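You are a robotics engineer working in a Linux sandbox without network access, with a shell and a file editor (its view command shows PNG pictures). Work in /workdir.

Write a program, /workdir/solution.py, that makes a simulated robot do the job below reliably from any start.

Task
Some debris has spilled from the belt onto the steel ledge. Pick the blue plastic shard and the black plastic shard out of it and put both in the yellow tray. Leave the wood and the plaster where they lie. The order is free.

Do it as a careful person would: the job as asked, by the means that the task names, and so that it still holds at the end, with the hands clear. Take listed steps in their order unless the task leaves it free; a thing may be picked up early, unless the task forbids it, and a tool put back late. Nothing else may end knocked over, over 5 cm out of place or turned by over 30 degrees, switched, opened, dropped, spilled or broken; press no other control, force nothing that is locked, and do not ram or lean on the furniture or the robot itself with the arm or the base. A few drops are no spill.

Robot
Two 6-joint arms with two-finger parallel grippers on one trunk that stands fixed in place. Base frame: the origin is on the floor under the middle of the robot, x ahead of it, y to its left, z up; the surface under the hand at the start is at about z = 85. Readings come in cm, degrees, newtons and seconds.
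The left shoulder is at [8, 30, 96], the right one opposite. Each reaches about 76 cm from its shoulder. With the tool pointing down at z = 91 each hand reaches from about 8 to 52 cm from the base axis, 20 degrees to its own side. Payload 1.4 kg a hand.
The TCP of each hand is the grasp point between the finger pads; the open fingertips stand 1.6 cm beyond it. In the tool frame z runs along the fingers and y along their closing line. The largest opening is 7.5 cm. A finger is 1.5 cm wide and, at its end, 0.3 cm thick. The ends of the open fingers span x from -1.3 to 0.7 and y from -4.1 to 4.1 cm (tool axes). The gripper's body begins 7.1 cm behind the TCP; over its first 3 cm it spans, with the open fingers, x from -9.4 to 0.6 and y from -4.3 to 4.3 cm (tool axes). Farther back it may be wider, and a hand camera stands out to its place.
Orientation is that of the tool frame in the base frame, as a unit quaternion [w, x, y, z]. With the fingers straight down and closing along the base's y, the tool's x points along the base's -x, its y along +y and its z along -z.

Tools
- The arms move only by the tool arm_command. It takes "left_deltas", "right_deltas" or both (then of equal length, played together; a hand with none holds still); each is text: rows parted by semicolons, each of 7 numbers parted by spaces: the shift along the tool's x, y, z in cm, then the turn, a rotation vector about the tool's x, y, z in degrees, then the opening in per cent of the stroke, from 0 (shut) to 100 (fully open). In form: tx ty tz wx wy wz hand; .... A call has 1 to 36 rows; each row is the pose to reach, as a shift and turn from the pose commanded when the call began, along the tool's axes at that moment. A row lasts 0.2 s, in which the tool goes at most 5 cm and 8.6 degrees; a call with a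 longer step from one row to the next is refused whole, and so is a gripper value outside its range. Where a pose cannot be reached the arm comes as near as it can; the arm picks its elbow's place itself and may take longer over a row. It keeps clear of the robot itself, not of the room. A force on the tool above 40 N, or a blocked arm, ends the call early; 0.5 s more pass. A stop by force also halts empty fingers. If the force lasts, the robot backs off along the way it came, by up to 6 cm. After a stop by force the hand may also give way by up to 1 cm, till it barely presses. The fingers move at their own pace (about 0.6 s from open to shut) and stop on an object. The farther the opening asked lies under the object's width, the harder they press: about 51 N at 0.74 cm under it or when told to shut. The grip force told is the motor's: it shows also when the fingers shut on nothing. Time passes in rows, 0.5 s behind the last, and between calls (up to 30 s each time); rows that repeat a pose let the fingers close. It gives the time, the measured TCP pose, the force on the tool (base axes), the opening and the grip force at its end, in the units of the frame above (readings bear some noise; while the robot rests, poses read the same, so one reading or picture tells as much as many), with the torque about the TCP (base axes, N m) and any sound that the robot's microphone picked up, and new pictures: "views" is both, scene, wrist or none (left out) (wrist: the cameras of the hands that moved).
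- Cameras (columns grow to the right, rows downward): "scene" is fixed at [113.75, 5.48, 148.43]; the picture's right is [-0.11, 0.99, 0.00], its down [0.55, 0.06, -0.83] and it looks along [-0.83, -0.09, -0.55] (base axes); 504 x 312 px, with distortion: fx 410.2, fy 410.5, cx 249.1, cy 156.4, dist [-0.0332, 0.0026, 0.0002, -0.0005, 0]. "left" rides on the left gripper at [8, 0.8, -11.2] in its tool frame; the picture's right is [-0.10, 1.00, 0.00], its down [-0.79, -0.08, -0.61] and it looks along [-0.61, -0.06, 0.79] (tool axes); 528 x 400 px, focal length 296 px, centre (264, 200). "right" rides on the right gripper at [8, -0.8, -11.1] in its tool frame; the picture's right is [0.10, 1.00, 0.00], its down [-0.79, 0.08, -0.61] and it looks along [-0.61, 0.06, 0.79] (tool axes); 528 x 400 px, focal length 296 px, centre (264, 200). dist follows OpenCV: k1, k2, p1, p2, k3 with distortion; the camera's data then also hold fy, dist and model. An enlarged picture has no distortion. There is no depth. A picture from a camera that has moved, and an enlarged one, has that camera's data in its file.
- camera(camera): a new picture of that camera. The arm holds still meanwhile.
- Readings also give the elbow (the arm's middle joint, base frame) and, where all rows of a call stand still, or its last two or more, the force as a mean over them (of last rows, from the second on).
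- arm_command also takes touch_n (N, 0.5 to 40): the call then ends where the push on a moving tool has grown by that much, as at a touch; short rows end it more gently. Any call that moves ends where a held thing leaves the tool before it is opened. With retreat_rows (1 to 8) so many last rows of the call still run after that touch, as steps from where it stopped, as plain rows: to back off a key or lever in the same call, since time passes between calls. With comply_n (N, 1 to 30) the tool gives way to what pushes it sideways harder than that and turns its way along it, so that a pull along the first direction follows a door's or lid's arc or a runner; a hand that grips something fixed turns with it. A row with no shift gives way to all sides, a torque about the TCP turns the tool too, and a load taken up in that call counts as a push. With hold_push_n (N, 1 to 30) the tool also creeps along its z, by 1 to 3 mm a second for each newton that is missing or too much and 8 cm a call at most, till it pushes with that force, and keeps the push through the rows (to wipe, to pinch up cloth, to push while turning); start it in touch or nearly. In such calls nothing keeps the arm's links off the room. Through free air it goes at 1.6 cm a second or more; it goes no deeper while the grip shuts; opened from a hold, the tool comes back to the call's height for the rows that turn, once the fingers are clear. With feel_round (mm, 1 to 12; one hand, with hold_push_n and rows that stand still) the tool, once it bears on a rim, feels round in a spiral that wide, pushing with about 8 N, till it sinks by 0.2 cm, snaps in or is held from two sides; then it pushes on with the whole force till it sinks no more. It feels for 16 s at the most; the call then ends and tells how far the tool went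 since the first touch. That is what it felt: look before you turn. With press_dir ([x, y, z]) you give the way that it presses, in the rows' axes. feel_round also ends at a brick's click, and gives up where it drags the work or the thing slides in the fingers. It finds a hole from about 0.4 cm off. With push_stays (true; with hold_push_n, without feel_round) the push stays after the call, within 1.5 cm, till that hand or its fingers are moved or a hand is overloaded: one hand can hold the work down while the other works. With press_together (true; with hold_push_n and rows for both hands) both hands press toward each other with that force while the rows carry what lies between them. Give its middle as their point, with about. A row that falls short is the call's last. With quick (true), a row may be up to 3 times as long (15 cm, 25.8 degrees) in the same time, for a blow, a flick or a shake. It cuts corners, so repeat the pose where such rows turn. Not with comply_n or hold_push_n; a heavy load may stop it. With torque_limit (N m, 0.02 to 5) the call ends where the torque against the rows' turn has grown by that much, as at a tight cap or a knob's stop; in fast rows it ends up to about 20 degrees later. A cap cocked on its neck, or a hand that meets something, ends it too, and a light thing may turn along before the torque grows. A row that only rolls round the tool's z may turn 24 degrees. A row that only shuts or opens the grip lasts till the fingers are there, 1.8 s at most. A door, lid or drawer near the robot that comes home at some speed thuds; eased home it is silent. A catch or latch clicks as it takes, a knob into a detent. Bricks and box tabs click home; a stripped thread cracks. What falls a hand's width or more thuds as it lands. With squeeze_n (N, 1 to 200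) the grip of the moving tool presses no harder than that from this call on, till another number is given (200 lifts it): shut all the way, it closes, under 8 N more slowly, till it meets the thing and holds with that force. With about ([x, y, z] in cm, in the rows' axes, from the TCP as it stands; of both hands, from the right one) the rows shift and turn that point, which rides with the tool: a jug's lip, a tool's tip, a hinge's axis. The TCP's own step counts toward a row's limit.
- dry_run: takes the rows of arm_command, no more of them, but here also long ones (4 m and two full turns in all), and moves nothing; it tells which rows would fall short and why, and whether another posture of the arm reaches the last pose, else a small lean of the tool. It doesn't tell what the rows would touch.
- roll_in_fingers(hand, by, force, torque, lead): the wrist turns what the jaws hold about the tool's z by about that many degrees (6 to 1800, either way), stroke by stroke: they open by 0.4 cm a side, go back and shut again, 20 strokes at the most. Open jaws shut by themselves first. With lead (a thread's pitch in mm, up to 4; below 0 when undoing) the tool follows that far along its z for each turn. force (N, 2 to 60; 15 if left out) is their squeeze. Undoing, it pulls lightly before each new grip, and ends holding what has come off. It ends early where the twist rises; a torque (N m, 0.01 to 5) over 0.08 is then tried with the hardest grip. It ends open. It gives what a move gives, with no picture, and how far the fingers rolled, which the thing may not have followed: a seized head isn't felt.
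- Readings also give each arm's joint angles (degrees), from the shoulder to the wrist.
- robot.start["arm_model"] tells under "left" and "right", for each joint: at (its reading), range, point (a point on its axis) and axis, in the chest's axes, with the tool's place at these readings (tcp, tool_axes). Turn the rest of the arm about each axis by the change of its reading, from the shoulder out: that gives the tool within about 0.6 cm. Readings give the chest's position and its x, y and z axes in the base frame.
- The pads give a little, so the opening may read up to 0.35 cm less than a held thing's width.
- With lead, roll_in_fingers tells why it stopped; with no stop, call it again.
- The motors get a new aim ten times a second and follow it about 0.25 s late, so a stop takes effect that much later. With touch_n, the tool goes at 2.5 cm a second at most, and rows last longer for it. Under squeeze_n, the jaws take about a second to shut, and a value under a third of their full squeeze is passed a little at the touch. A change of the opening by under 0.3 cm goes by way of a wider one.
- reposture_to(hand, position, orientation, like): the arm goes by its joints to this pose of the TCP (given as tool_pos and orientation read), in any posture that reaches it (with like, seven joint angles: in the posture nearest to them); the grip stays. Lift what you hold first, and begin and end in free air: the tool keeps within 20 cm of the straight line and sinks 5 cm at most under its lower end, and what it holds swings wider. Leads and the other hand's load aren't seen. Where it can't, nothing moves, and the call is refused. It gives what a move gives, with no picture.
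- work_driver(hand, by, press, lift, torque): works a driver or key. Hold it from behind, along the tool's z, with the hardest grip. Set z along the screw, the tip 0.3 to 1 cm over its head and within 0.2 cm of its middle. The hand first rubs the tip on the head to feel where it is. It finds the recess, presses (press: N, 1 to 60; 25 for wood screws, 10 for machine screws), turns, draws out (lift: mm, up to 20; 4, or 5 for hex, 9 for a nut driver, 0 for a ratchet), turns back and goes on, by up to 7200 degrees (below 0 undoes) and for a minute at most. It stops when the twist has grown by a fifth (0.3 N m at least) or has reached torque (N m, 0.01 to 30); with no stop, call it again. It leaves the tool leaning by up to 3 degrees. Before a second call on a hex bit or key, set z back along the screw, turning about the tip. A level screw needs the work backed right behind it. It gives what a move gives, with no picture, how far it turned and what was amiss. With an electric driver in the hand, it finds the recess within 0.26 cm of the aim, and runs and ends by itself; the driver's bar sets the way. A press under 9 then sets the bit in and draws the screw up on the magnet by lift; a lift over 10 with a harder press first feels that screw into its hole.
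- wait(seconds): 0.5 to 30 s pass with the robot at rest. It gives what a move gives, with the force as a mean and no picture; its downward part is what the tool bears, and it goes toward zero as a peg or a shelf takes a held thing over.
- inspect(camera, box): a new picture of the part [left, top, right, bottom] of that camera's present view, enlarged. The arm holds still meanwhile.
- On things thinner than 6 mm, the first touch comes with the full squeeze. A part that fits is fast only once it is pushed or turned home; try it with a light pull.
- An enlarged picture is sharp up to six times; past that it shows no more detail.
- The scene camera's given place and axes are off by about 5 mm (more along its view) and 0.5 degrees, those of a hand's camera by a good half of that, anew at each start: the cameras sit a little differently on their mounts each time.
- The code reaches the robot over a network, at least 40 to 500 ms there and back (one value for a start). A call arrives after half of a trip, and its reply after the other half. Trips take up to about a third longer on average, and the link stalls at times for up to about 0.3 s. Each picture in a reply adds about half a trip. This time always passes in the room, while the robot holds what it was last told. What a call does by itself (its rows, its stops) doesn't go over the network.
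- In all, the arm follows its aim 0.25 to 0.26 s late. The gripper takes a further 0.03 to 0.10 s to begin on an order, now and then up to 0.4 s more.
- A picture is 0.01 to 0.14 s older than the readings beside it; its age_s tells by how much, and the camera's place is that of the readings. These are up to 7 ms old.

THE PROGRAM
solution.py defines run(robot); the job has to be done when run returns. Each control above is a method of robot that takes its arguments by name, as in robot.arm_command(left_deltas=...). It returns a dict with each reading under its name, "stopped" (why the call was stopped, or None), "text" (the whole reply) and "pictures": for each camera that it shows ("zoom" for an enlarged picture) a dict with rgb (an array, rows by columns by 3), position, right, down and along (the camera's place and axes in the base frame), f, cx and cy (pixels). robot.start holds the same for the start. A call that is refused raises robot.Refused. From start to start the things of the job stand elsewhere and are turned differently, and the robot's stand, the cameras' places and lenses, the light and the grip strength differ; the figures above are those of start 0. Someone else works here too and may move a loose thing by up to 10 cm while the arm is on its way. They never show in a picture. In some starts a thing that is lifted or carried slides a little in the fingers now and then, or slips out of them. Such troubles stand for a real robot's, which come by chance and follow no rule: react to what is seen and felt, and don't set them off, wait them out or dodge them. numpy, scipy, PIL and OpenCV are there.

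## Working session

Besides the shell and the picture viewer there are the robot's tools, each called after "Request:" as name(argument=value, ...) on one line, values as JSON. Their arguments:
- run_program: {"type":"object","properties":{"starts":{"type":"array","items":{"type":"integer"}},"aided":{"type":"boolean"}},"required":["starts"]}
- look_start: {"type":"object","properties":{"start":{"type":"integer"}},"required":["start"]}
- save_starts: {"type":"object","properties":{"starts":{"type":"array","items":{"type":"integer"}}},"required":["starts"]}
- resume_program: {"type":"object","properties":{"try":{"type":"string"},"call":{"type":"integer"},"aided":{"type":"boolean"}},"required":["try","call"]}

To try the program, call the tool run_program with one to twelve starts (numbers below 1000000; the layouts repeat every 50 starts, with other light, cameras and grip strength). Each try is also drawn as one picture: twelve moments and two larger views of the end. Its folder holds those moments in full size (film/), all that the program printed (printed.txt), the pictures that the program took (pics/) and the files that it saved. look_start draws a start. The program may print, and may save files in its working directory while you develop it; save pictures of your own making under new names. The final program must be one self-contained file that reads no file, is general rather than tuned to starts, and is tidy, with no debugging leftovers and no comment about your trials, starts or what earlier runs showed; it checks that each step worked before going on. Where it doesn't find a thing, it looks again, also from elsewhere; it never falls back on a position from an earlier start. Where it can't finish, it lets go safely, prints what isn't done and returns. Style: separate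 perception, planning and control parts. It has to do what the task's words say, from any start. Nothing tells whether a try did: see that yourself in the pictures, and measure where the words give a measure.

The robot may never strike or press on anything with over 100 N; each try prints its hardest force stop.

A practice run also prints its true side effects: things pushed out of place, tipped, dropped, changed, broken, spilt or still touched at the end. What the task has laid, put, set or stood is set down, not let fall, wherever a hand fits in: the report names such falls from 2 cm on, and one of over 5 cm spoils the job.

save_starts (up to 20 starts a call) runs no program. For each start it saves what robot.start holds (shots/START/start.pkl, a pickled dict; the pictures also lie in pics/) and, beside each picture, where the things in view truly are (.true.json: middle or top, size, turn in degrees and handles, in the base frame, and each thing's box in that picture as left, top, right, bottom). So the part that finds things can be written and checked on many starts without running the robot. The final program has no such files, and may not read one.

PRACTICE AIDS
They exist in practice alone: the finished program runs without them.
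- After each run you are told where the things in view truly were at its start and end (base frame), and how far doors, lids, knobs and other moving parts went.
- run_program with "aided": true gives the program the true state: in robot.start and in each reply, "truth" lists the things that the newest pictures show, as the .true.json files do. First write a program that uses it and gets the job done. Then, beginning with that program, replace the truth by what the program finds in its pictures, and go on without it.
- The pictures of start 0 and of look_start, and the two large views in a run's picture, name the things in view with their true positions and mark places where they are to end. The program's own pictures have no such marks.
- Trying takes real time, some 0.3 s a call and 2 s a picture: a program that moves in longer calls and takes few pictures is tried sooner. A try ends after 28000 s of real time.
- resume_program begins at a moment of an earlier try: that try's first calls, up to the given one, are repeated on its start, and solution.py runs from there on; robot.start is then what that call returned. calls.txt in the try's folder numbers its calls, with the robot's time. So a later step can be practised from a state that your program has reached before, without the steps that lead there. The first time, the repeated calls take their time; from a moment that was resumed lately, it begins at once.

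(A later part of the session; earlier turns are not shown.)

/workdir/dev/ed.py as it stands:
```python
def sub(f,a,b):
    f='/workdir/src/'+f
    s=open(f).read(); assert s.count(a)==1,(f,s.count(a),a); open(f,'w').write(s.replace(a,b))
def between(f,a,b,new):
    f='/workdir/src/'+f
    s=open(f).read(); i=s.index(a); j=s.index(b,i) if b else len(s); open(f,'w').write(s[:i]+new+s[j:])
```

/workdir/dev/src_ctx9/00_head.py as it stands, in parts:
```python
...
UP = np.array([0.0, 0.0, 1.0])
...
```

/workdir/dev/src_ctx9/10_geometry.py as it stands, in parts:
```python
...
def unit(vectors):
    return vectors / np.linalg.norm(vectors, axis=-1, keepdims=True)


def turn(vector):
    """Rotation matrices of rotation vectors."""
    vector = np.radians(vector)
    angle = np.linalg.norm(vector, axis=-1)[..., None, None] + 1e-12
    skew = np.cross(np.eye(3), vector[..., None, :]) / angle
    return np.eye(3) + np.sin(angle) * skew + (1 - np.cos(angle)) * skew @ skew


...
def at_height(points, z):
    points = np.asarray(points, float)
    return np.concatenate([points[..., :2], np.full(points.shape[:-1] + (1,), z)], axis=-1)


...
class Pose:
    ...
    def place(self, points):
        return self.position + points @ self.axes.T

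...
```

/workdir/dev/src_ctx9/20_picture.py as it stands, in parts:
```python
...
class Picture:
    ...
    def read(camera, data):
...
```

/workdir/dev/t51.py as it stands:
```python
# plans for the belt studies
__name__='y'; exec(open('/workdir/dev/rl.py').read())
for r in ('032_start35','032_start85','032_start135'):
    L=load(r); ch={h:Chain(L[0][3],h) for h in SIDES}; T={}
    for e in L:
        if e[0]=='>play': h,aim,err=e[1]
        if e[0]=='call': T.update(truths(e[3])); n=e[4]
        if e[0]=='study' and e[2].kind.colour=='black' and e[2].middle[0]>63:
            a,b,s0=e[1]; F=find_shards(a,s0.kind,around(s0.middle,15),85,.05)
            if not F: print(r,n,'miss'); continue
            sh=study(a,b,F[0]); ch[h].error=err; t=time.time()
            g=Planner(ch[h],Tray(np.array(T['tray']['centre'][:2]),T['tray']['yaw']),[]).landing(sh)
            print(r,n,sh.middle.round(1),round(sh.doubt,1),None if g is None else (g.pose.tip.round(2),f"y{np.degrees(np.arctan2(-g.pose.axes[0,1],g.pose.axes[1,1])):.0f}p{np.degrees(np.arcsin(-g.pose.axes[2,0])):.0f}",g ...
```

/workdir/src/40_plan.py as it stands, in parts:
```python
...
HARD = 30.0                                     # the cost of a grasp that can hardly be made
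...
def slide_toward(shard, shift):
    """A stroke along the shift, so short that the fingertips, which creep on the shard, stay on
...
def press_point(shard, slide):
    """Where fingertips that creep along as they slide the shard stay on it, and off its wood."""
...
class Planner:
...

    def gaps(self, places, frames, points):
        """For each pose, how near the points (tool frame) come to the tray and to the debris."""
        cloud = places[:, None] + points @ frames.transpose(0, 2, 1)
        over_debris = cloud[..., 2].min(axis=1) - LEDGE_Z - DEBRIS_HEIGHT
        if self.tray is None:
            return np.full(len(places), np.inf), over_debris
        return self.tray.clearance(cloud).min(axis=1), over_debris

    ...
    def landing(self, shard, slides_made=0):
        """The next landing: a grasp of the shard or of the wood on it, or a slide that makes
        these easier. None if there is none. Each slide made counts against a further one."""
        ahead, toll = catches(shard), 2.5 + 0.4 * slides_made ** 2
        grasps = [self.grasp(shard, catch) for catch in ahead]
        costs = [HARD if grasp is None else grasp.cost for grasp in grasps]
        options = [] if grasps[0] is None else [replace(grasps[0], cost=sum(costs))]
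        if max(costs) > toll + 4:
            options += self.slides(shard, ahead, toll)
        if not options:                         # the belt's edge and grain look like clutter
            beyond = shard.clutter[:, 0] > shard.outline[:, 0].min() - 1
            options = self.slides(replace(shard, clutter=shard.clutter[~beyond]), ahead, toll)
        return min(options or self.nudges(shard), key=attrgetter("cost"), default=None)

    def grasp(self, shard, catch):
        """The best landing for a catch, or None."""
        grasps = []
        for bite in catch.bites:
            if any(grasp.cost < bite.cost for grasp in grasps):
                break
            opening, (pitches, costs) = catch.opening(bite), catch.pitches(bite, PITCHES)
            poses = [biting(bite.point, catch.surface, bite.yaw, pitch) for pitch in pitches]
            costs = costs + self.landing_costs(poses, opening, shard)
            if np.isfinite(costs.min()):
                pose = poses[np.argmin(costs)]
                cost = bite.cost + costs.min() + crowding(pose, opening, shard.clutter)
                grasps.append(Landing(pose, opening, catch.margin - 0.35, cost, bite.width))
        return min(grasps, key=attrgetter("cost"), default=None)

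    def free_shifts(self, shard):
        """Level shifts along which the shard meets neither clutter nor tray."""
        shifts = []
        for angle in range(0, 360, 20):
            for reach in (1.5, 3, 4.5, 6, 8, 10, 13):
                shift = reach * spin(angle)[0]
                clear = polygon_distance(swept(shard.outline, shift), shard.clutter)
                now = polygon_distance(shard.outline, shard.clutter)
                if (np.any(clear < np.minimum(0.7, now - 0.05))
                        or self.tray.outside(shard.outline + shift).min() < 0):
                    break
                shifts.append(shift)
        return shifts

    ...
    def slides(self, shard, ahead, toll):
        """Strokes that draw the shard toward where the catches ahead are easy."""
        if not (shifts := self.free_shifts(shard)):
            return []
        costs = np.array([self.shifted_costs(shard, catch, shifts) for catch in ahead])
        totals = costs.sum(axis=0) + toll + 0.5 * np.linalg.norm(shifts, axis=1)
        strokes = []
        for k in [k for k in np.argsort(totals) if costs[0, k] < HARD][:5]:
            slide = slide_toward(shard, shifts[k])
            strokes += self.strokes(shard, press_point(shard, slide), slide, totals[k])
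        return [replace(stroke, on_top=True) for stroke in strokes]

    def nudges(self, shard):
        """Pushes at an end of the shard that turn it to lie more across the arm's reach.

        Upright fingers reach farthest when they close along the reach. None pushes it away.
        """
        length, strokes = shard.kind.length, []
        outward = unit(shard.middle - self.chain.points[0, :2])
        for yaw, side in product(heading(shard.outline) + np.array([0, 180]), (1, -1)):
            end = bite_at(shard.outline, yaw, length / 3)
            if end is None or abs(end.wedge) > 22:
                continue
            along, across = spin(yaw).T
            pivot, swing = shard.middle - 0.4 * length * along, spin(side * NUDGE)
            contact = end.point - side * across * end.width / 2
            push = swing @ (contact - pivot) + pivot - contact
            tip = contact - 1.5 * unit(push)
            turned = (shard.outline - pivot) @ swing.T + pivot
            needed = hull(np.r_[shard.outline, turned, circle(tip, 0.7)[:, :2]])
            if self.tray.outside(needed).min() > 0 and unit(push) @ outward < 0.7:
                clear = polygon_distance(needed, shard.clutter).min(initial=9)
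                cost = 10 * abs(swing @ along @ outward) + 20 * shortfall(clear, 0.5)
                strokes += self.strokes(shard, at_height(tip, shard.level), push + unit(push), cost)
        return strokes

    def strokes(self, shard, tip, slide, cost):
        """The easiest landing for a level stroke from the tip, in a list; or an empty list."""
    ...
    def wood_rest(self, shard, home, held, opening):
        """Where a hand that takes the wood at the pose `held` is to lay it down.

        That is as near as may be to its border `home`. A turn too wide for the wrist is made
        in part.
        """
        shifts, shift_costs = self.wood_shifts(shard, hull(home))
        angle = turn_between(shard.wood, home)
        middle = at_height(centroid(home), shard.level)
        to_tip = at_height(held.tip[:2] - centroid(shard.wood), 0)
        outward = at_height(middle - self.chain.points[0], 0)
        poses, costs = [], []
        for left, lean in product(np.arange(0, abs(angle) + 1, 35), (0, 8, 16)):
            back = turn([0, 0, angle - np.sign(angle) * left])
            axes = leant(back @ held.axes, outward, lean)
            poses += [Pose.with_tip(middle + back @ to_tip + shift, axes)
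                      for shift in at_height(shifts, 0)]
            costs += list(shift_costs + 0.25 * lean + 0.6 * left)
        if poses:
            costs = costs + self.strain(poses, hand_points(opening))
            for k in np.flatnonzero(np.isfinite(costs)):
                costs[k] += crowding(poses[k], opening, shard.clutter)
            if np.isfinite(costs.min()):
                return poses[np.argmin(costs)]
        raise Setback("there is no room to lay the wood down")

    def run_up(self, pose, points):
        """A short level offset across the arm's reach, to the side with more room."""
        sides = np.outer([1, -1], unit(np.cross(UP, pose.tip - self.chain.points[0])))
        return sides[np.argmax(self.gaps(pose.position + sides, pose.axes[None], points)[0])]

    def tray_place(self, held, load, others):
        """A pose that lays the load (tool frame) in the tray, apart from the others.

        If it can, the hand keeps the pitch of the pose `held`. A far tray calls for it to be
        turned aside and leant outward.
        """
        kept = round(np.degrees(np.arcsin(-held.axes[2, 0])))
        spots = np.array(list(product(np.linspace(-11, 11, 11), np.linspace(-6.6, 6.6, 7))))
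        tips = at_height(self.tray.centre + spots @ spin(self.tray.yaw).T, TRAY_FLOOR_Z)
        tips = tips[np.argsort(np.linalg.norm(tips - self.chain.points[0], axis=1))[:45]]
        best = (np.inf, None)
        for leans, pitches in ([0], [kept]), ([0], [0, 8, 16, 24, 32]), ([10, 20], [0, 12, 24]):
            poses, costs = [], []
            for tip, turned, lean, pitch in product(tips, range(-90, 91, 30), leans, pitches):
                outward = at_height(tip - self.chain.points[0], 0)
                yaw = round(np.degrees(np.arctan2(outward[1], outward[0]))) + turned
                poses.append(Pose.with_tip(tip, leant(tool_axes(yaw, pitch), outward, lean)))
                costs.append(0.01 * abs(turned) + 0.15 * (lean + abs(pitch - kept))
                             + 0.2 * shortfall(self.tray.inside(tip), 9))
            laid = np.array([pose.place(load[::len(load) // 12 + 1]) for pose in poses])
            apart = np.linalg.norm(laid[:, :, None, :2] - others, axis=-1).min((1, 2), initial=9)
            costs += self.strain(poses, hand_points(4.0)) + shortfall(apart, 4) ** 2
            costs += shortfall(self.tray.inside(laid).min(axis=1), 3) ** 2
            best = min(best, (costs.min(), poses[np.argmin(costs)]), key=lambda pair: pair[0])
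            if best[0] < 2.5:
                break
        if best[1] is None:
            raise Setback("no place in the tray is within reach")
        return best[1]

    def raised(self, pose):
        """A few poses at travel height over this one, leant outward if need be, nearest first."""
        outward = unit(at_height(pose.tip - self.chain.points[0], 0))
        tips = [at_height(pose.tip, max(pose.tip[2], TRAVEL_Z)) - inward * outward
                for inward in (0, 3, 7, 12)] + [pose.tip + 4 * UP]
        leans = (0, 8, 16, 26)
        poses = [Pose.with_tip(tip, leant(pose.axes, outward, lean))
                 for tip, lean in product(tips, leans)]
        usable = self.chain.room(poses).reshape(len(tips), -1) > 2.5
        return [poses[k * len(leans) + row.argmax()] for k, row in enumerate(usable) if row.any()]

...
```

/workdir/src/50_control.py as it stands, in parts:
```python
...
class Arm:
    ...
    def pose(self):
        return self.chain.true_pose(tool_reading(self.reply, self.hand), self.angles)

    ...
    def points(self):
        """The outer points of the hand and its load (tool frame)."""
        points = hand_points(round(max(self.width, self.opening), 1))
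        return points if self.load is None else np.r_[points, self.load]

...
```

View /workdir/dev/m1.png

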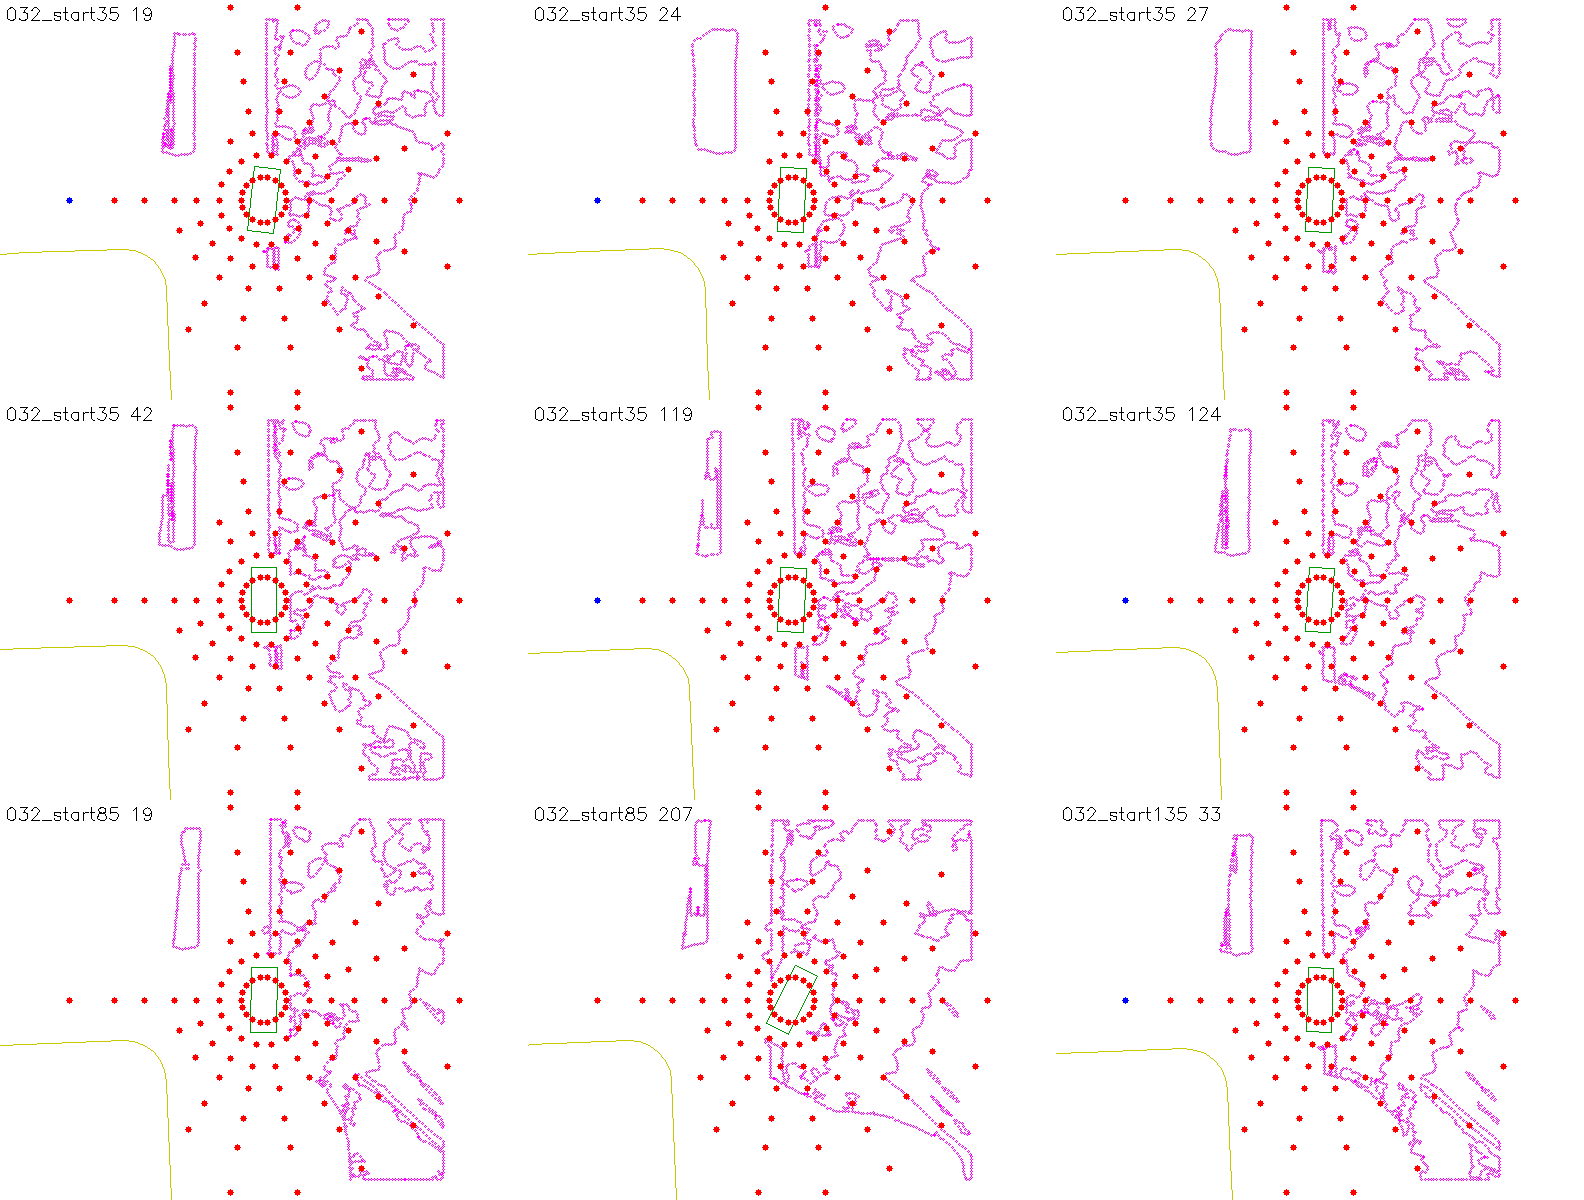

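```bash
cd /workdir; cat > /tmp/e3.py <<'EOF'
exec(open('/workdir/dev/ed.py').read())
between('40_plan.py',"        if not options:                         # the belt's","    def grasp(self, shard, catch)",'''        if not options:                         # the belt's edge and grain look like clutter
            beyond = shard.clutter[:, 0] > shard.outline[:, 0].min() - 1
            freed = replace(shard, clutter=shard.clutter[~beyond])
            options = self.slides(freed, ahead, toll) or self.nudges(shard) + self.draws(freed)
        return min(options, key=attrgetter("cost"), default=None)

''')
sub('40_plan.py','(1.5, 3, 4.5, 6, 8, 10, 13)','(1.5, 3, 4.5, 6, 8, 10, 13, 16)')
between('40_plan.py',"        strokes = []\n        for k in [k for k in np.argsort(totals)","    def nudges(",'''        best = [k for k in np.argsort(totals) if costs[0, k] < HARD][:5]
        return [stroke for k in best for stroke in self.drags(shard, shifts[k], totals[k])]

    def draws(self, shard):
        """Strokes that just bring the shard nearer, where it may be easier to turn."""
        outward = self.outward(shard.middle)
        shift = min(self.free_shifts(shard), key=outward.dot, default=outward)
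        return self.drags(shard, shift, 20) if shift @ outward < -2.5 else []

    def drags(self, shard, shift, cost):
        """Strokes along a shift with the fingertips pressed on the shard."""
        slide = slide_toward(shard, shift)
        return [replace(stroke, on_top=True)
                for stroke in self.strokes(shard, press_point(shard, slide), slide, cost)]

''')
sub('40_plan.py','''        length, strokes = shard.kind.length, []
        outward = unit(shard.middle - self.chain.points[0, :2])
''','''        length, outward, strokes = shard.kind.length, self.outward(shard.middle), []
''')
sub('40_plan.py','''    def gaps(self, places, frames, points):
''','''    def outward(self, place):
        """The level direction from the shoulder to a place, as x and y."""
        return unit(place[:2] - self.chain.points[0, :2])

    def gaps(self, places, frames, points):
''')
sub('40_plan.py',"        outward = at_height(middle - self.chain.points[0], 0)\n","        outward = at_height(self.outward(middle), 0)\n")
sub('40_plan.py',"                outward = at_height(tip - self.chain.points[0], 0)\n","                outward = at_height(self.outward(tip), 0)\n")
sub('40_plan.py',"        outward = unit(at_height(pose.tip - self.chain.points[0], 0))\n","        outward = at_height(self.outward(pose.tip), 0)\n")
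sub('40_plan.py',"unit(np.cross(UP, pose.tip - self.chain.points[0])))","np.cross(UP, at_height(self.outward(pose.tip), 0)))")
EOF
python3 /tmp/e3.py; grep -n '.\{101,\}' src/*.py; python3 dev/t51.py; dev/build.sh
```

```text
032_start35 19 [ 65.5 -26.8] 5.6 (array([ 65.98, -26.82,  85.9 ]), 'y30p40', array([-4.7, -0. ]), True, 23.3) 9.2
032_start35 24 [ 64.8 -26.8] 4.6 (array([ 65.3, -26.8,  85.9]), 'y30p40', array([-4.7, -0. ]), True, 21.2) 8.7
032_start35 27 [ 65.7 -26.9] 5.5 None 12.7
032_start35 42 [ 65.5 -26.6] 5.8 (array([ 66.02, -26.56,  85.9 ]), 'y30p40', array([-4.7, -0. ]), True, 24.7) 7.9
032_start35 119 [ 65.7 -27. ] 5.8 (array([ 66.21, -26.98,  85.9 ]), 'y30p40', array([-4.7, -0. ]), True, 21.7) 11.1
032_start35 124 [ 65.8 -26.9] 5.7 (array([ 66.24, -26.92,  85.9 ]), 'y30p40', array([-4.7, -0. ]), True, 22.4) 10.1
032_start85 19 [ 65.5 -26.2] 5.5 (array([ 66.01, -26.24,  85.9 ]), 'y30p40', array([-4.7, -0. ]), True, 20.4) 15.8
032_start85 207 [ 67.1 -26.3] 5.2 None 14.2
032_start135 33 [ 65.2 -26.8] 4.6 (array([ 65.67, -26.8 ,  85.9 ]), 'y30p40', array([-4.7, -0. ]), True, 21.3) 12.3
2001 solution.py
```

Request:
run_program(starts=[35,85,185,235,285], aided=true)

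```text
start 35: the program ran to its end; ended at 561 s after 243 calls; force stops 0; side effects: none; picture: runs/034_start35/film.png
truly, at the start (base frame, cm): plastic shard middle [55.5, 22.1, 85.1], turned -140.0 degrees; plastic tray middle [46.9, -6.0, 88.7], turned -92.0 degrees; plastic shard middle [64.8, -26.9, 85.4], turned 98.0 degrees; chipboard chip middle [45.0, -30.8, 85.4], turned -90.0 degrees; pine stick middle [44.0, 36.0, 85.4], turned -50.0 degrees; pine splinter middle [53.7, 21.1, 85.5], turned -147.0 degrees; plywood chip middle [59.0, -33.9, 85.6], turned -90.0 degrees; small plasterboard piece middle [59.0, 39.0, 85.4], turned -90.0 degrees; pine splinter middle [74.9, 45.7, 85.2], turned -90.0 degrees; weathered splinter middle [77.0, -39.3, 86.5], turned -117.0 degrees; weathered offcut middle [78.9, -21.8, 85.7], turned -136.0 degrees; chipboard piece middle [79.7, -38.3, 85.6], turned -66.0 degrees; chipboard chip middle [74.8, -53.8, 86.8], turned -130.0 degrees
truly, at the end (base frame, cm): plastic shard middle [43.2, 2.5, 85.5], turned 146.0 degrees; plastic tray middle [46.7, -6.3, 88.7], turned -92.0 degrees; plastic shard middle [46.8, -12.6, 85.8], turned -63.0 degrees; pine stick middle [44.0, 36.0, 85.4], turned -50.0 degrees; chipboard chip middle [45.0, -30.8, 85.4], turned -90.0 degrees; small plasterboard piece middle [59.0, 39.0, 85.4], turned -90.0 degrees; plywood chip middle [59.0, -33.9, 85.6], turned -90.0 degrees; pine splinter middle [57.1, 21.1, 85.2], turned -153.0 degrees
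wood: it is no longer where it was
the black shard lies in the tray
the blue shard lies in the tray

start 85: the program ran to its end; ended at 398 s after 156 calls; force stops 0; side effects: none; picture: runs/034_start85/film.png
truly, at the start (base frame, cm): plastic shard middle [55.5, 22.1, 85.1], turned -140.0 degrees; plastic tray middle [46.9, -6.0, 88.7], turned -92.0 degrees; plastic shard middle [64.8, -26.9, 85.4], turned 98.0 degrees; chipboard chip middle [45.0, -30.8, 85.4], turned -90.0 degrees; pine stick middle [44.0, 36.0, 85.4], turned -50.0 degrees; pine splinter middle [53.7, 21.1, 85.5], turned -147.0 degrees; plywood chip middle [59.0, -33.9, 85.6], turned -90.0 degrees; small plasterboard piece middle [59.0, 39.0, 85.4], turned -90.0 degrees; pine splinter middle [76.2, 28.8, 85.2], turned -66.0 degrees; pine splinter middle [75.7, 22.8, 85.3], turned -48.0 degrees; pine splinter middle [74.9, 45.7, 85.2], turned -90.0 degrees; pine splinter middle [75.8, 15.0, 85.3], turned -34.0 degrees; weathered offcut middle [78.9, -21.8, 85.7], turned -136.0 degrees; pine splinter middle [80.4, 33.0, 85.2], turned -38.0 degrees; chipboard chip middle [74.8, -53.8, 86.8], turned -130.0 degrees; pine splinter middle [81.1, 42.7, 85.3], turned -95.0 degrees
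truly, at the end (base frame, cm): plastic shard middle [43.5, 2.7, 85.5], turned 145.0 degrees; plastic tray middle [46.9, -6.0, 88.7], turned -92.0 degrees; plastic shard middle [46.1, -11.4, 85.8], turned -64.0 degrees; pine stick middle [44.0, 36.0, 85.4], turned -50.0 degrees; chipboard chip middle [45.0, -30.8, 85.4], turned -90.0 degrees; small plasterboard piece middle [59.0, 39.0, 85.4], turned -90.0 degrees; plywood chip middle [59.0, -33.9, 85.6], turned -90.0 degrees; pine splinter middle [51.9, 18.2, 85.2], turned -148.0 degrees
the black shard lies in the tray
the blue shard lies in the tray

start 185: the program ran to its end; ended at 406 s after 164 calls; force stops 0; side effects: none; picture: runs/034_start185/film.png
truly, at the start (base frame, cm): plastic shard middle [55.5, 22.1, 85.1], turned -140.0 degrees; plastic tray middle [46.9, -6.0, 88.7], turned -92.0 degrees; plastic shard middle [64.8, -26.9, 85.4], turned 98.0 degrees; chipboard chip middle [45.0, -30.8, 85.4], turned -90.0 degrees; pine stick middle [44.0, 36.0, 85.4], turned -50.0 degrees; pine splinter middle [53.7, 21.1, 85.5], turned -147.0 degrees; plywood chip middle [59.0, -33.9, 85.6], turned -90.0 degrees; small plasterboard piece middle [59.0, 39.0, 85.4], turned -90.0 degrees; pine splinter middle [76.2, 28.8, 85.2], turned -66.0 degrees; pine splinter middle [75.7, 22.8, 85.3], turned -48.0 degrees; pine splinter middle [74.9, 45.7, 85.2], turned -90.0 degrees; pine splinter middle [75.8, 15.0, 85.3], turned -34.0 degrees; weathered offcut middle [78.9, -21.8, 85.7], turned -136.0 degrees; pine splinter middle [80.4, 33.0, 85.2], turned -38.0 degrees; chipboard chip middle [74.8, -53.8, 86.8], turned -130.0 degrees; pine splinter middle [81.1, 42.7, 85.3], turned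 -95.0 degrees
truly, at the end (base frame, cm): plastic shard middle [43.5, 2.6, 85.5], turned 146.0 degrees; plastic tray middle [46.8, -6.1, 88.7], turned -92.0 degrees; plastic shard middle [46.1, -12.8, 85.8], turned -67.0 degrees; pine stick middle [44.0, 36.0, 85.4], turned -50.0 degrees; chipboard chip middle [45.0, -30.8, 85.4], turned -90.0 degrees; small plasterboard piece middle [59.0, 39.0, 85.4], turned -90.0 degrees; plywood chip middle [59.0, -33.9, 85.6], turned -90.0 degrees; pine splinter middle [51.3, 18.3, 85.2], turned -155.0 degrees
the black shard lies in the tray
the blue shard lies in the tray

start 235: the program ran to its end; ended at 504 s after 185 calls; force stops 0; side effects: none; picture: runs/034_start235/film.png
truly, at the start (base frame, cm): plastic shard middle [55.5, 22.1, 85.1], turned -140.0 degrees; plastic tray middle [46.9, -6.0, 88.7], turned -92.0 degrees; plastic shard middle [64.8, -26.9, 85.4], turned 98.0 degrees; chipboard chip middle [45.0, -30.8, 85.4], turned -90.0 degrees; pine stick middle [44.0, 36.0, 85.4], turned -50.0 degrees; pine splinter middle [53.7, 21.1, 85.5], turned -147.0 degrees; plywood chip middle [59.0, -33.9, 85.6], turned -90.0 degrees; small plasterboard piece middle [59.0, 39.0, 85.4], turned -90.0 degrees; pine splinter middle [76.2, 28.8, 85.2], turned -66.0 degrees; pine splinter middle [75.7, 22.8, 85.3], turned -48.0 degrees; pine splinter middle [74.9, 45.7, 85.2], turned -90.0 degrees; pine splinter middle [75.8, 15.0, 85.3], turned -34.0 degrees; weathered offcut middle [78.9, -21.8, 85.7], turned -136.0 degrees; pine splinter middle [80.4, 33.0, 85.2], turned -38.0 degrees; plaster lump middle [79.1, -21.0, 86.9], turned -62.0 degrees; pine splinter middle [80.8, -25.2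, 86.7], turned -158.0 degrees
truly, at the end (base frame, cm): plastic shard middle [45.2, 2.9, 85.5], turned 151.0 degrees; plastic tray middle [46.9, -6.0, 88.7], turned -92.0 degrees; plastic shard middle [46.7, -11.7, 85.8], turned -64.0 degrees; pine stick middle [44.0, 36.0, 85.4], turned -50.0 degrees; chipboard chip middle [45.0, -30.8, 85.4], turned -90.0 degrees; small plasterboard piece middle [59.0, 39.0, 85.4], turned -90.0 degrees; plywood chip middle [59.0, -33.9, 85.6], turned -90.0 degrees; pine splinter middle [52.6, 17.9, 85.2], turned -150.0 degrees; emergency stop middle [45.0, 76.5, 94.1], slid to 0.0 (shut 0.0, open 0.8)
truly, parts that move: emergency stop slides from 0 (shut) to 8 (open) mm: 0 at the start, 0 to 0 on the way, 0 at the end
the black shard lies in the tray
the blue shard lies in the tray

start 285: the program ran to its end; ended at 527 s after 219 calls; force stops 0; side effects: none; picture: runs/034_start285/film.png
truly, at the start (base frame, cm): plastic shard middle [55.5, 22.1, 85.1], turned -140.0 degrees; plastic tray middle [46.9, -6.0, 88.7], turned -92.0 degrees; plastic shard middle [64.8, -26.9, 85.4], turned 98.0 degrees; chipboard chip middle [45.0, -30.8, 85.4], turned -90.0 degrees; pine stick middle [44.0, 36.0, 85.4], turned -50.0 degrees; pine splinter middle [53.7, 21.1, 85.5], turned -147.0 degrees; plywood chip middle [59.0, -33.9, 85.6], turned -90.0 degrees; pine splinter middle [74.9, 45.7, 85.2], turned -90.0 degrees; weathered splinter middle [77.0, -39.3, 86.5], turned -117.0 degrees; pine splinter middle [75.8, 15.0, 85.3], turned -34.0 degrees; weathered offcut middle [78.9, -21.8, 85.7], turned -136.0 degrees; plaster lump middle [79.1, -21.0, 86.9], turned -62.0 degrees; pine splinter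 middle [80.8, -25.2, 86.7], turned -158.0 degrees; chipboard piece middle [79.7, -38.3, 85.6], turned -66.0 degrees; chipboard chip middle [74.8, -53.8, 86.8], turned -130.0 degrees; pine splinter middle [80.8, -40.5, 86.5], turned -127.0 degrees
truly, at the end (base frame, cm): plastic shard middle [45.7, 2.1, 85.5], turned 146.0 degrees; plastic tray middle [46.9, -6.0, 88.7], turned -92.0 degrees; plastic shard middle [46.4, -11.4, 85.8], turned -64.0 degrees; pine stick middle [44.0, 36.0, 85.4], turned -50.0 degrees; chipboard chip middle [45.0, -30.8, 85.4], turned -90.0 degrees; pine splinter middle [52.1, 25.4, 85.2], turned -151.0 degrees; small plasterboard piece middle [59.0, 39.0, 85.4], turned -90.0 degrees; plywood chip middle [59.0, -33.9, 85.6], turned -90.0 degrees
the black shard lies in the tray
the blue shard lies in the tray
```

```bash
cd /workdir; python3 dev/rl.py 034_start285 0 999 -q | cut -c1-200 | grep -v refind; echo; python3 dev/rl.py 034_start35 0 999 | grep -n 'tray\[\|GRASP\|print\|bare\|study\|wood\[' | cut -c1-230
```

```text
   leads [array([ 65. , -25.5])] 15
   leads [array([56. , 22.9])] 8
   study black (array([ 65.33, -26.35]), array([4.3, 1.7]), 5.9, False)
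   GRASP [ 65.8  -26.35  85.9 ] y30p40 op 0.5 SLIDE[-4.7 -0. ] cost 22.0 state [46.9 -5.5 88.7 -0.1  1.4 -4.4  0.1 -0.3  0.2 -4.  -0.4  2.1  0.3  0.5  0.2]
   study black (array([ 59.36, -26.23]), array([4.3, 1.9]), 1.1, False)
   GRASP [ 59.66 -26.23  85.9 ] y30p40 op 0.5 SLIDE[-3. -0.] cost 22.2 state [47.1 -5.5 88.6 -0.2  1.5 -4.4  0.2 -0.3  0.2 -3.5 -0.2  2.2  0.2  0.6  0.5]
   study black (array([ 57.07, -26.36]), array([4.3, 1.9]), 1.1, False)
   GRASP [ 57.42 -26.23  85.9 ] y30p30 op 0.5 SLIDE[-3.5 -1.3] cost 9.2 state [47.1 -5.5 88.6 -0.2  1.5 -4.4  0.2 -0.3  0.2 -3.5 -0.2  2.1  0.1  0.6  0.5]
   study black (array([ 54.7, -26.8]), array([4.3, 1.9]), 0.8, False)
   GRASP [ 55.04 -26.68  85.9 ] y-0p16 op 0.5 SLIDE[-3.4 -1.2] cost 9.5 state [47.1 -5.5 88.6 -0.2  1.5 -4.4  0.2 -0.3  0.2 -3.3 -0.2  2.1  0.1  0.6  0.6]
   study blue (array([56.3 , 22.46]), array([7.6, 3.3]), 0.3, True)
   GRASP [57.34 23.51 85.3 ] y-0p24 op 0.5 SLIDE[-5.  -1.8] cost 7.3 state [47.  -5.6 88.6  0.3  0.9 -4.7  0.3 -0.1  0.2 -3.4 -0.2  2.1  0.1  0.5  0.5]
   study blue (array([53.44, 21.02]), array([7.6, 3.3]), 0.5, True)
   GRASP [51.62 19.85 85.3 ] y51p4 op 2.7  cost 2.6 state [47.  -5.7 88.6  0.9  0.5 -5.2  0.5  0.2  0.2 -3.4 -0.2  2.2  0.1  0.4  0.5]
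141 336s play<set_fingers<grip l tip [51.53 19.76 85.22] lag [ 0.18 -0.06  0.79] [-0.3 -0.4  0.1] w 1.36 F 4.6    blue[52.4, 20.7, 85.1]-139 tray[46.9, -6.0, 88.7]-92 black[52.8, -28.0, 85.4]110 wood[
145 345s play<set_fingers<set_down l tip [53.05 25.4  84.95] lag [0.24 0.04 0.63] [-0.1 -0.9  0.2] w 2.27 F 3.8    wood[52.1, 25.4, 85.2]-151
   study blue (array([53.21, 21.03]), array([7.6, 3.3]), 0.7, False)
   GRASP [52.49 20.6  85.  ] y36p8 op 5.1  cost 2.3 state [47.  -5.7 88.6  0.8  0.3 -4.9  0.5  0.2  0.  -3.4 -0.2  2.2  0.1  0.4  0.5]
161 374s play<set_fingers<grip l tip [52.47 20.53 84.89] lag [-0.1   0.08  1.05] [ 0.2 -0.1 -0.2] w 3.42 F 5.2    blue[52.3, 20.9, 85.2]-141
162 376s play<set_fingers<grip l tip [52.47 20.53 84.89] lag [-0.1   0.08  1.05] [ 0.1 -0.1 -0.3] w 3.42 F 5.1   
163 377s play<set_fingers<grip l tip [52.52 20.52 84.87] lag [-0.05  0.07  1.03] [ 0.1 -0.2 -0.2] w 3.37 F 5.2    blue[52.5, 20.9, 85.2]-143
164 378s play<set_fingers<grip l tip [52.53 20.52 84.87] lag [-0.04  0.07  1.03] [ 0.1 -0.2 -0.2] w 3.37 F 4.8   
172 395s play<set_fingers<set_down l tip [45.29  3.15 85.6 ] lag [ 0.22 -0.04  1.33] [-0.3 -1.1  0.1] w 4.26 F 6.1    blue[45.7, 2.1, 85.5]146
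   study blue (array([46.6 ,  2.08]), array([7.7, 3.4]), 0.7, False)
   study black (array([ 52.83, -27.45]), array([4.3, 1.9]), 0.6, False)
   GRASP [ 52.48 -26.55  85.  ] y-90p-10 op 3.9  cost 6.6 state [47.1 -5.7 88.6  0.9  0.3 -4.8  0.5  0.3  0.  -3.4 -0.2  2.2  0.1  0.4  0.5]
193 452s play<set_fingers<grip r tip [ 51.92 -26.72  85.68] lag [-0.24  0.01  2.78] [ 1.2 -0.6 -0.2] w 2.46 F 8.2    black[52.1, -28.0, 85.4]106
194 454s play<set_fingers<grip r tip [ 51.94 -26.72  85.67] lag [-0.22  0.01  2.77] [ 1.2 -1.  -0.2] w 1.65 F 9.7    black[51.9, -27.9, 85.5]92
195 455s play<set_fingers<grip r tip [ 51.92 -26.71  85.68] lag [-0.23  0.02  2.78] [ 1.3 -0.9 -0.2] w 1.59 F 8.9   
196 456s play<set_fingers<grip r tip [ 51.92 -26.71  85.68] lag [-0.23  0.02  2.78] [ 1.3 -0.9 -0.2] w 1.59 F 8.9   
207 483s play<set_fingers<set_down r tip [ 47.29 -12.11  85.71] lag [0.39 0.17 2.06] [ 0.1 -1.9 -0. ] w 2.49 F 7.4    black[46.4, -11.4, 85.8]-64
   study black (array([ 46.61, -11.22]), array([4.4, 1.9]), 0.4, False)
   study blue (array([46.48,  2.05]), array([7.8, 3.4]), 0.6, False)
   bare wood (array([-1.02,  3.78]), -6)
   ('print', 'the black shard lies in the tray')
   ('print', 'the blue shard lies in the tray')
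   ('cpu', 134.01755753299997)

1:1 4s play<glide<shift l tip [39.61 30.38 95.67] lag [-0.04  0.03 -0.43] [0.1 0.7 0.1] w 7.48 F -2.3    blue[55.5, 22.1, 85.1]-140 tray[46.9, -6.0, 88.7]-92 black[64.8, -26.9, 85.4]98 wood[53.7, 21.1, 85.5]-147
21:   study black (array([ 65.45, -26.91]), array([4.3, 1.7]), 5.5, False)
22:   GRASP [ 65.92 -26.91  85.9 ] y30p40 op 0.5 SLIDE[-4.7 -0. ] cost 19.8 state [47.1 -5.9 88.3  0.4  0.9 -4.8  0.2 -0.2  0.4 -4.1 -0.1  3.   0.1  0.2  0.3]
51:   study black (array([ 63.26, -26.71]), array([4.4, 1.9]), 3.0, False)
52:   GRASP [ 63.73 -26.71  85.9 ] y30p40 op 0.5 SLIDE[-4.7 -0. ] cost 20.1 state [47.2 -5.9 88.3  0.3  0.9 -4.8  0.3 -0.3  0.4 -4.   0.   3.1  0.   0.1  0.5]
84:   study black (array([ 59.46, -26.4 ]), array([4.3, 1.8]), 0.8, False)
85:   GRASP [ 59.8  -26.28  85.9 ] y45p35 op 0.5 SLIDE[-3.4 -1.2] cost 10.0 state [47.1 -5.9 88.2  0.4  0.9 -4.9  0.2 -0.2  0.4 -3.7  0.1  3.1 -0.2  0.1  0.6]
112:   study black (array([ 57.48, -26.89]), array([4.4, 1.9]), 1.1, False)
113:   GRASP [ 57.87 -26.75  85.9 ] y30p24 op 0.5 SLIDE[-3.9 -1.4] cost 11.3 state [47.1 -5.9 88.2  0.4  0.9 -4.9  0.2 -0.2  0.4 -3.7  0.1  3.1 -0.2  0.   0.7]
132:   study blue (array([56.39, 22.38]), array([7.8, 3.3]), 0.6, True)
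133:   GRASP [57.21 23.15 85.3 ] y-0p24 op 0.5 SLIDE[-4.7 -0. ] cost 7.3 state [47.1 -6.  88.2  0.6  0.5 -5.1  0.3 -0.1  0.4 -3.6  0.3  3.3 -0.2 -0.   0.7]
142:118 288s play<glide<shift l tip [57.29 23.67 85.7 ] lag [0.3  0.09 1.39] [-0.1 -1.  -0.2] w 0.56 F 5.0    wood[53.8, 21.1, 85.5]-147
149:124 298s play<glide<shift l tip [56.61 23.68 85.76] lag [0.17 0.09 0.62] [ 0.  -0.5  0.1] w 0.56 F 1.8    wood[53.8, 21.1, 85.5]-148
150:125 299s play<glide<shift l tip [56.72 23.66 85.74] lag [0.29 0.06 0.95] [-0.1 -0.7 -0. ] w 0.56 F 4.4    blue[55.7, 22.1, 85.1]-140 wood[53.9, 21.1, 85.5]-148
153:127 301s play<glide<shift l tip [56.81 23.62 85.68] lag [0.38 0.03 1.59] [-0.1 -1.3  0.1] w 0.56 F 5.6    blue[55.9, 22.0, 85.1]-140 wood[54.0, 21.0, 85.5]-148
154:128 304s play<glide<shift l tip [54.13 23.63 85.74] lag [2.36 0.04 1.65] [-0.3 -5.2  0.2] w 0.56 F 2.2    blue[53.5, 22.1, 85.1]-141 wood[51.6, 21.3, 85.5]-151
155:129 306s play<glide<shift l tip [51.62 23.82 88.72] lag [-0.15  0.23 -1.02] [0.6 1.1 0.1] w 0.56 F -1.7    blue[52.3, 22.2, 85.1]-141 wood[50.5, 21.6, 85.5]-153
158:   study blue (array([53.16, 22.36]), array([7.7, 3.3]), 0.6, True)
159:   GRASP [51.12 21.68 85.3 ] y44p4 op 2.7  cost 2.6 state [47.1 -6.1 88.1  0.7  0.1 -5.2  0.3  0.2  0.3 -3.6  0.3  3.3 -0.2 -0.1  0.7]
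174:144 340s play<set_fingers<grip l tip [51.36 21.32 85.6 ] lag [ 0.14 -0.02  0.52] [-0.4 -0.3 -0.1] w 1.38 F 0.9    wood[50.6, 21.3, 85.5]-156
175:145 344s play<glide<hop l tip [57.35 21.08 86.08] lag [-0.05  0.19 -0.19] [ 0.   0.5 -0.1] w 1.38 F -1.0    wood[56.7, 21.3, 85.8]-149 tilt14
176:146 346s play<glide<shift l tip [57.52 21.06 86.01] lag [0.13 0.16 0.13] [ 0.   0.2 -0.1] w 1.38 F 0.9    wood[56.9, 21.3, 85.8]-149 tilt15
177:147 346s play<glide<shift l tip [57.5  21.1  85.69] lag [0.11 0.2  0.16] [ 0.   0.2 -0.1] w 1.38 F 1.9    wood[56.8, 21.3, 85.5]-149 tilt15
178:148 347s play<glide<shift l tip [57.52 21.01 85.69] lag [0.12 0.12 0.51] [ 0.  -0.  -0.1] w 1.38 F 2.6    wood[56.9, 21.3, 85.5]-149 tilt15
180:150 350s play<set_fingers<set_down l tip [57.9  20.78 85.81] lag [ 0.5  -0.11  0.98] [-0.6 -1.2 -0.2] w 2.27 F 4.3    wood[57.1, 21.1, 85.2]-153
184:   study blue (array([52.95, 22.56]), array([7.7, 3.3]), 0.9, False)
185:   GRASP [52.2  22.16 85.  ] y36p4 op 5.1  cost 1.6 state [47.2 -6.1 88.1  0.4 -0.1 -5.1  0.3  0.2  0.2 -3.6  0.3  3.4 -0.2 -0.1  0.7]
210:176 398s play<set_fingers<set_down l tip [43.28  3.01 85.62] lag [0.23 0.16 1.06] [ 0.2 -0.8  0.4] w 4.26 F 4.6    blue[43.2, 2.5, 85.5]146 tray[46.7, -6.2, 88.7]-92
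214:   study blue (array([44.31,  2.38]), array([7.7, 3.4]), 0.9, False)
218:   study black (array([ 55.03, -27.37]), array([4.4, 1.9]), 1.0, False)
219:   GRASP [ 54.92 -27.35  85.  ] y-102p-16 op 4.0  cost 6.8 state [47.1 -6.1 88.1  0.6 -0.  -5.2  0.4  0.2  0.2 -3.7  0.3  3.4 -0.2 -0.1  0.7]
247:209 480s play<set_fingers<set_down r tip [ 47.4  -12.45  85.77] lag [0.48 0.22 1.33] [ 0.2 -2.   0.1] w 2.54 F 4.0    tray[46.7, -6.3, 88.7]-92 black[46.8, -12.6, 85.8]-63
252:   study black (array([ 47.14, -12.61]), array([4.4, 1.9]), 0.4, False)
255:   study blue (array([44.25,  2.1 ]), array([7.8, 3.4]), 1.0, False)
259:   bare wood (array([ 4.14, -0.54]), -6)
260:   GRASP [57.6  21.29 85.  ] y-9p24 op 2.8  cost 10.3 state [47.1 -6.1 88.2  0.7  0.  -5.1  0.4  0.2  0.2 -3.7  0.1  3.2 -0.2 -0.1  0.7]
284:   ('print', 'wood: it is no longer where it was')
288:   bare wood (array([ 3.9 , -0.48]), -6)
290:   ('print', 'the black shard lies in the tray')
291:   ('print', 'the blue shard lies in the tray')
```

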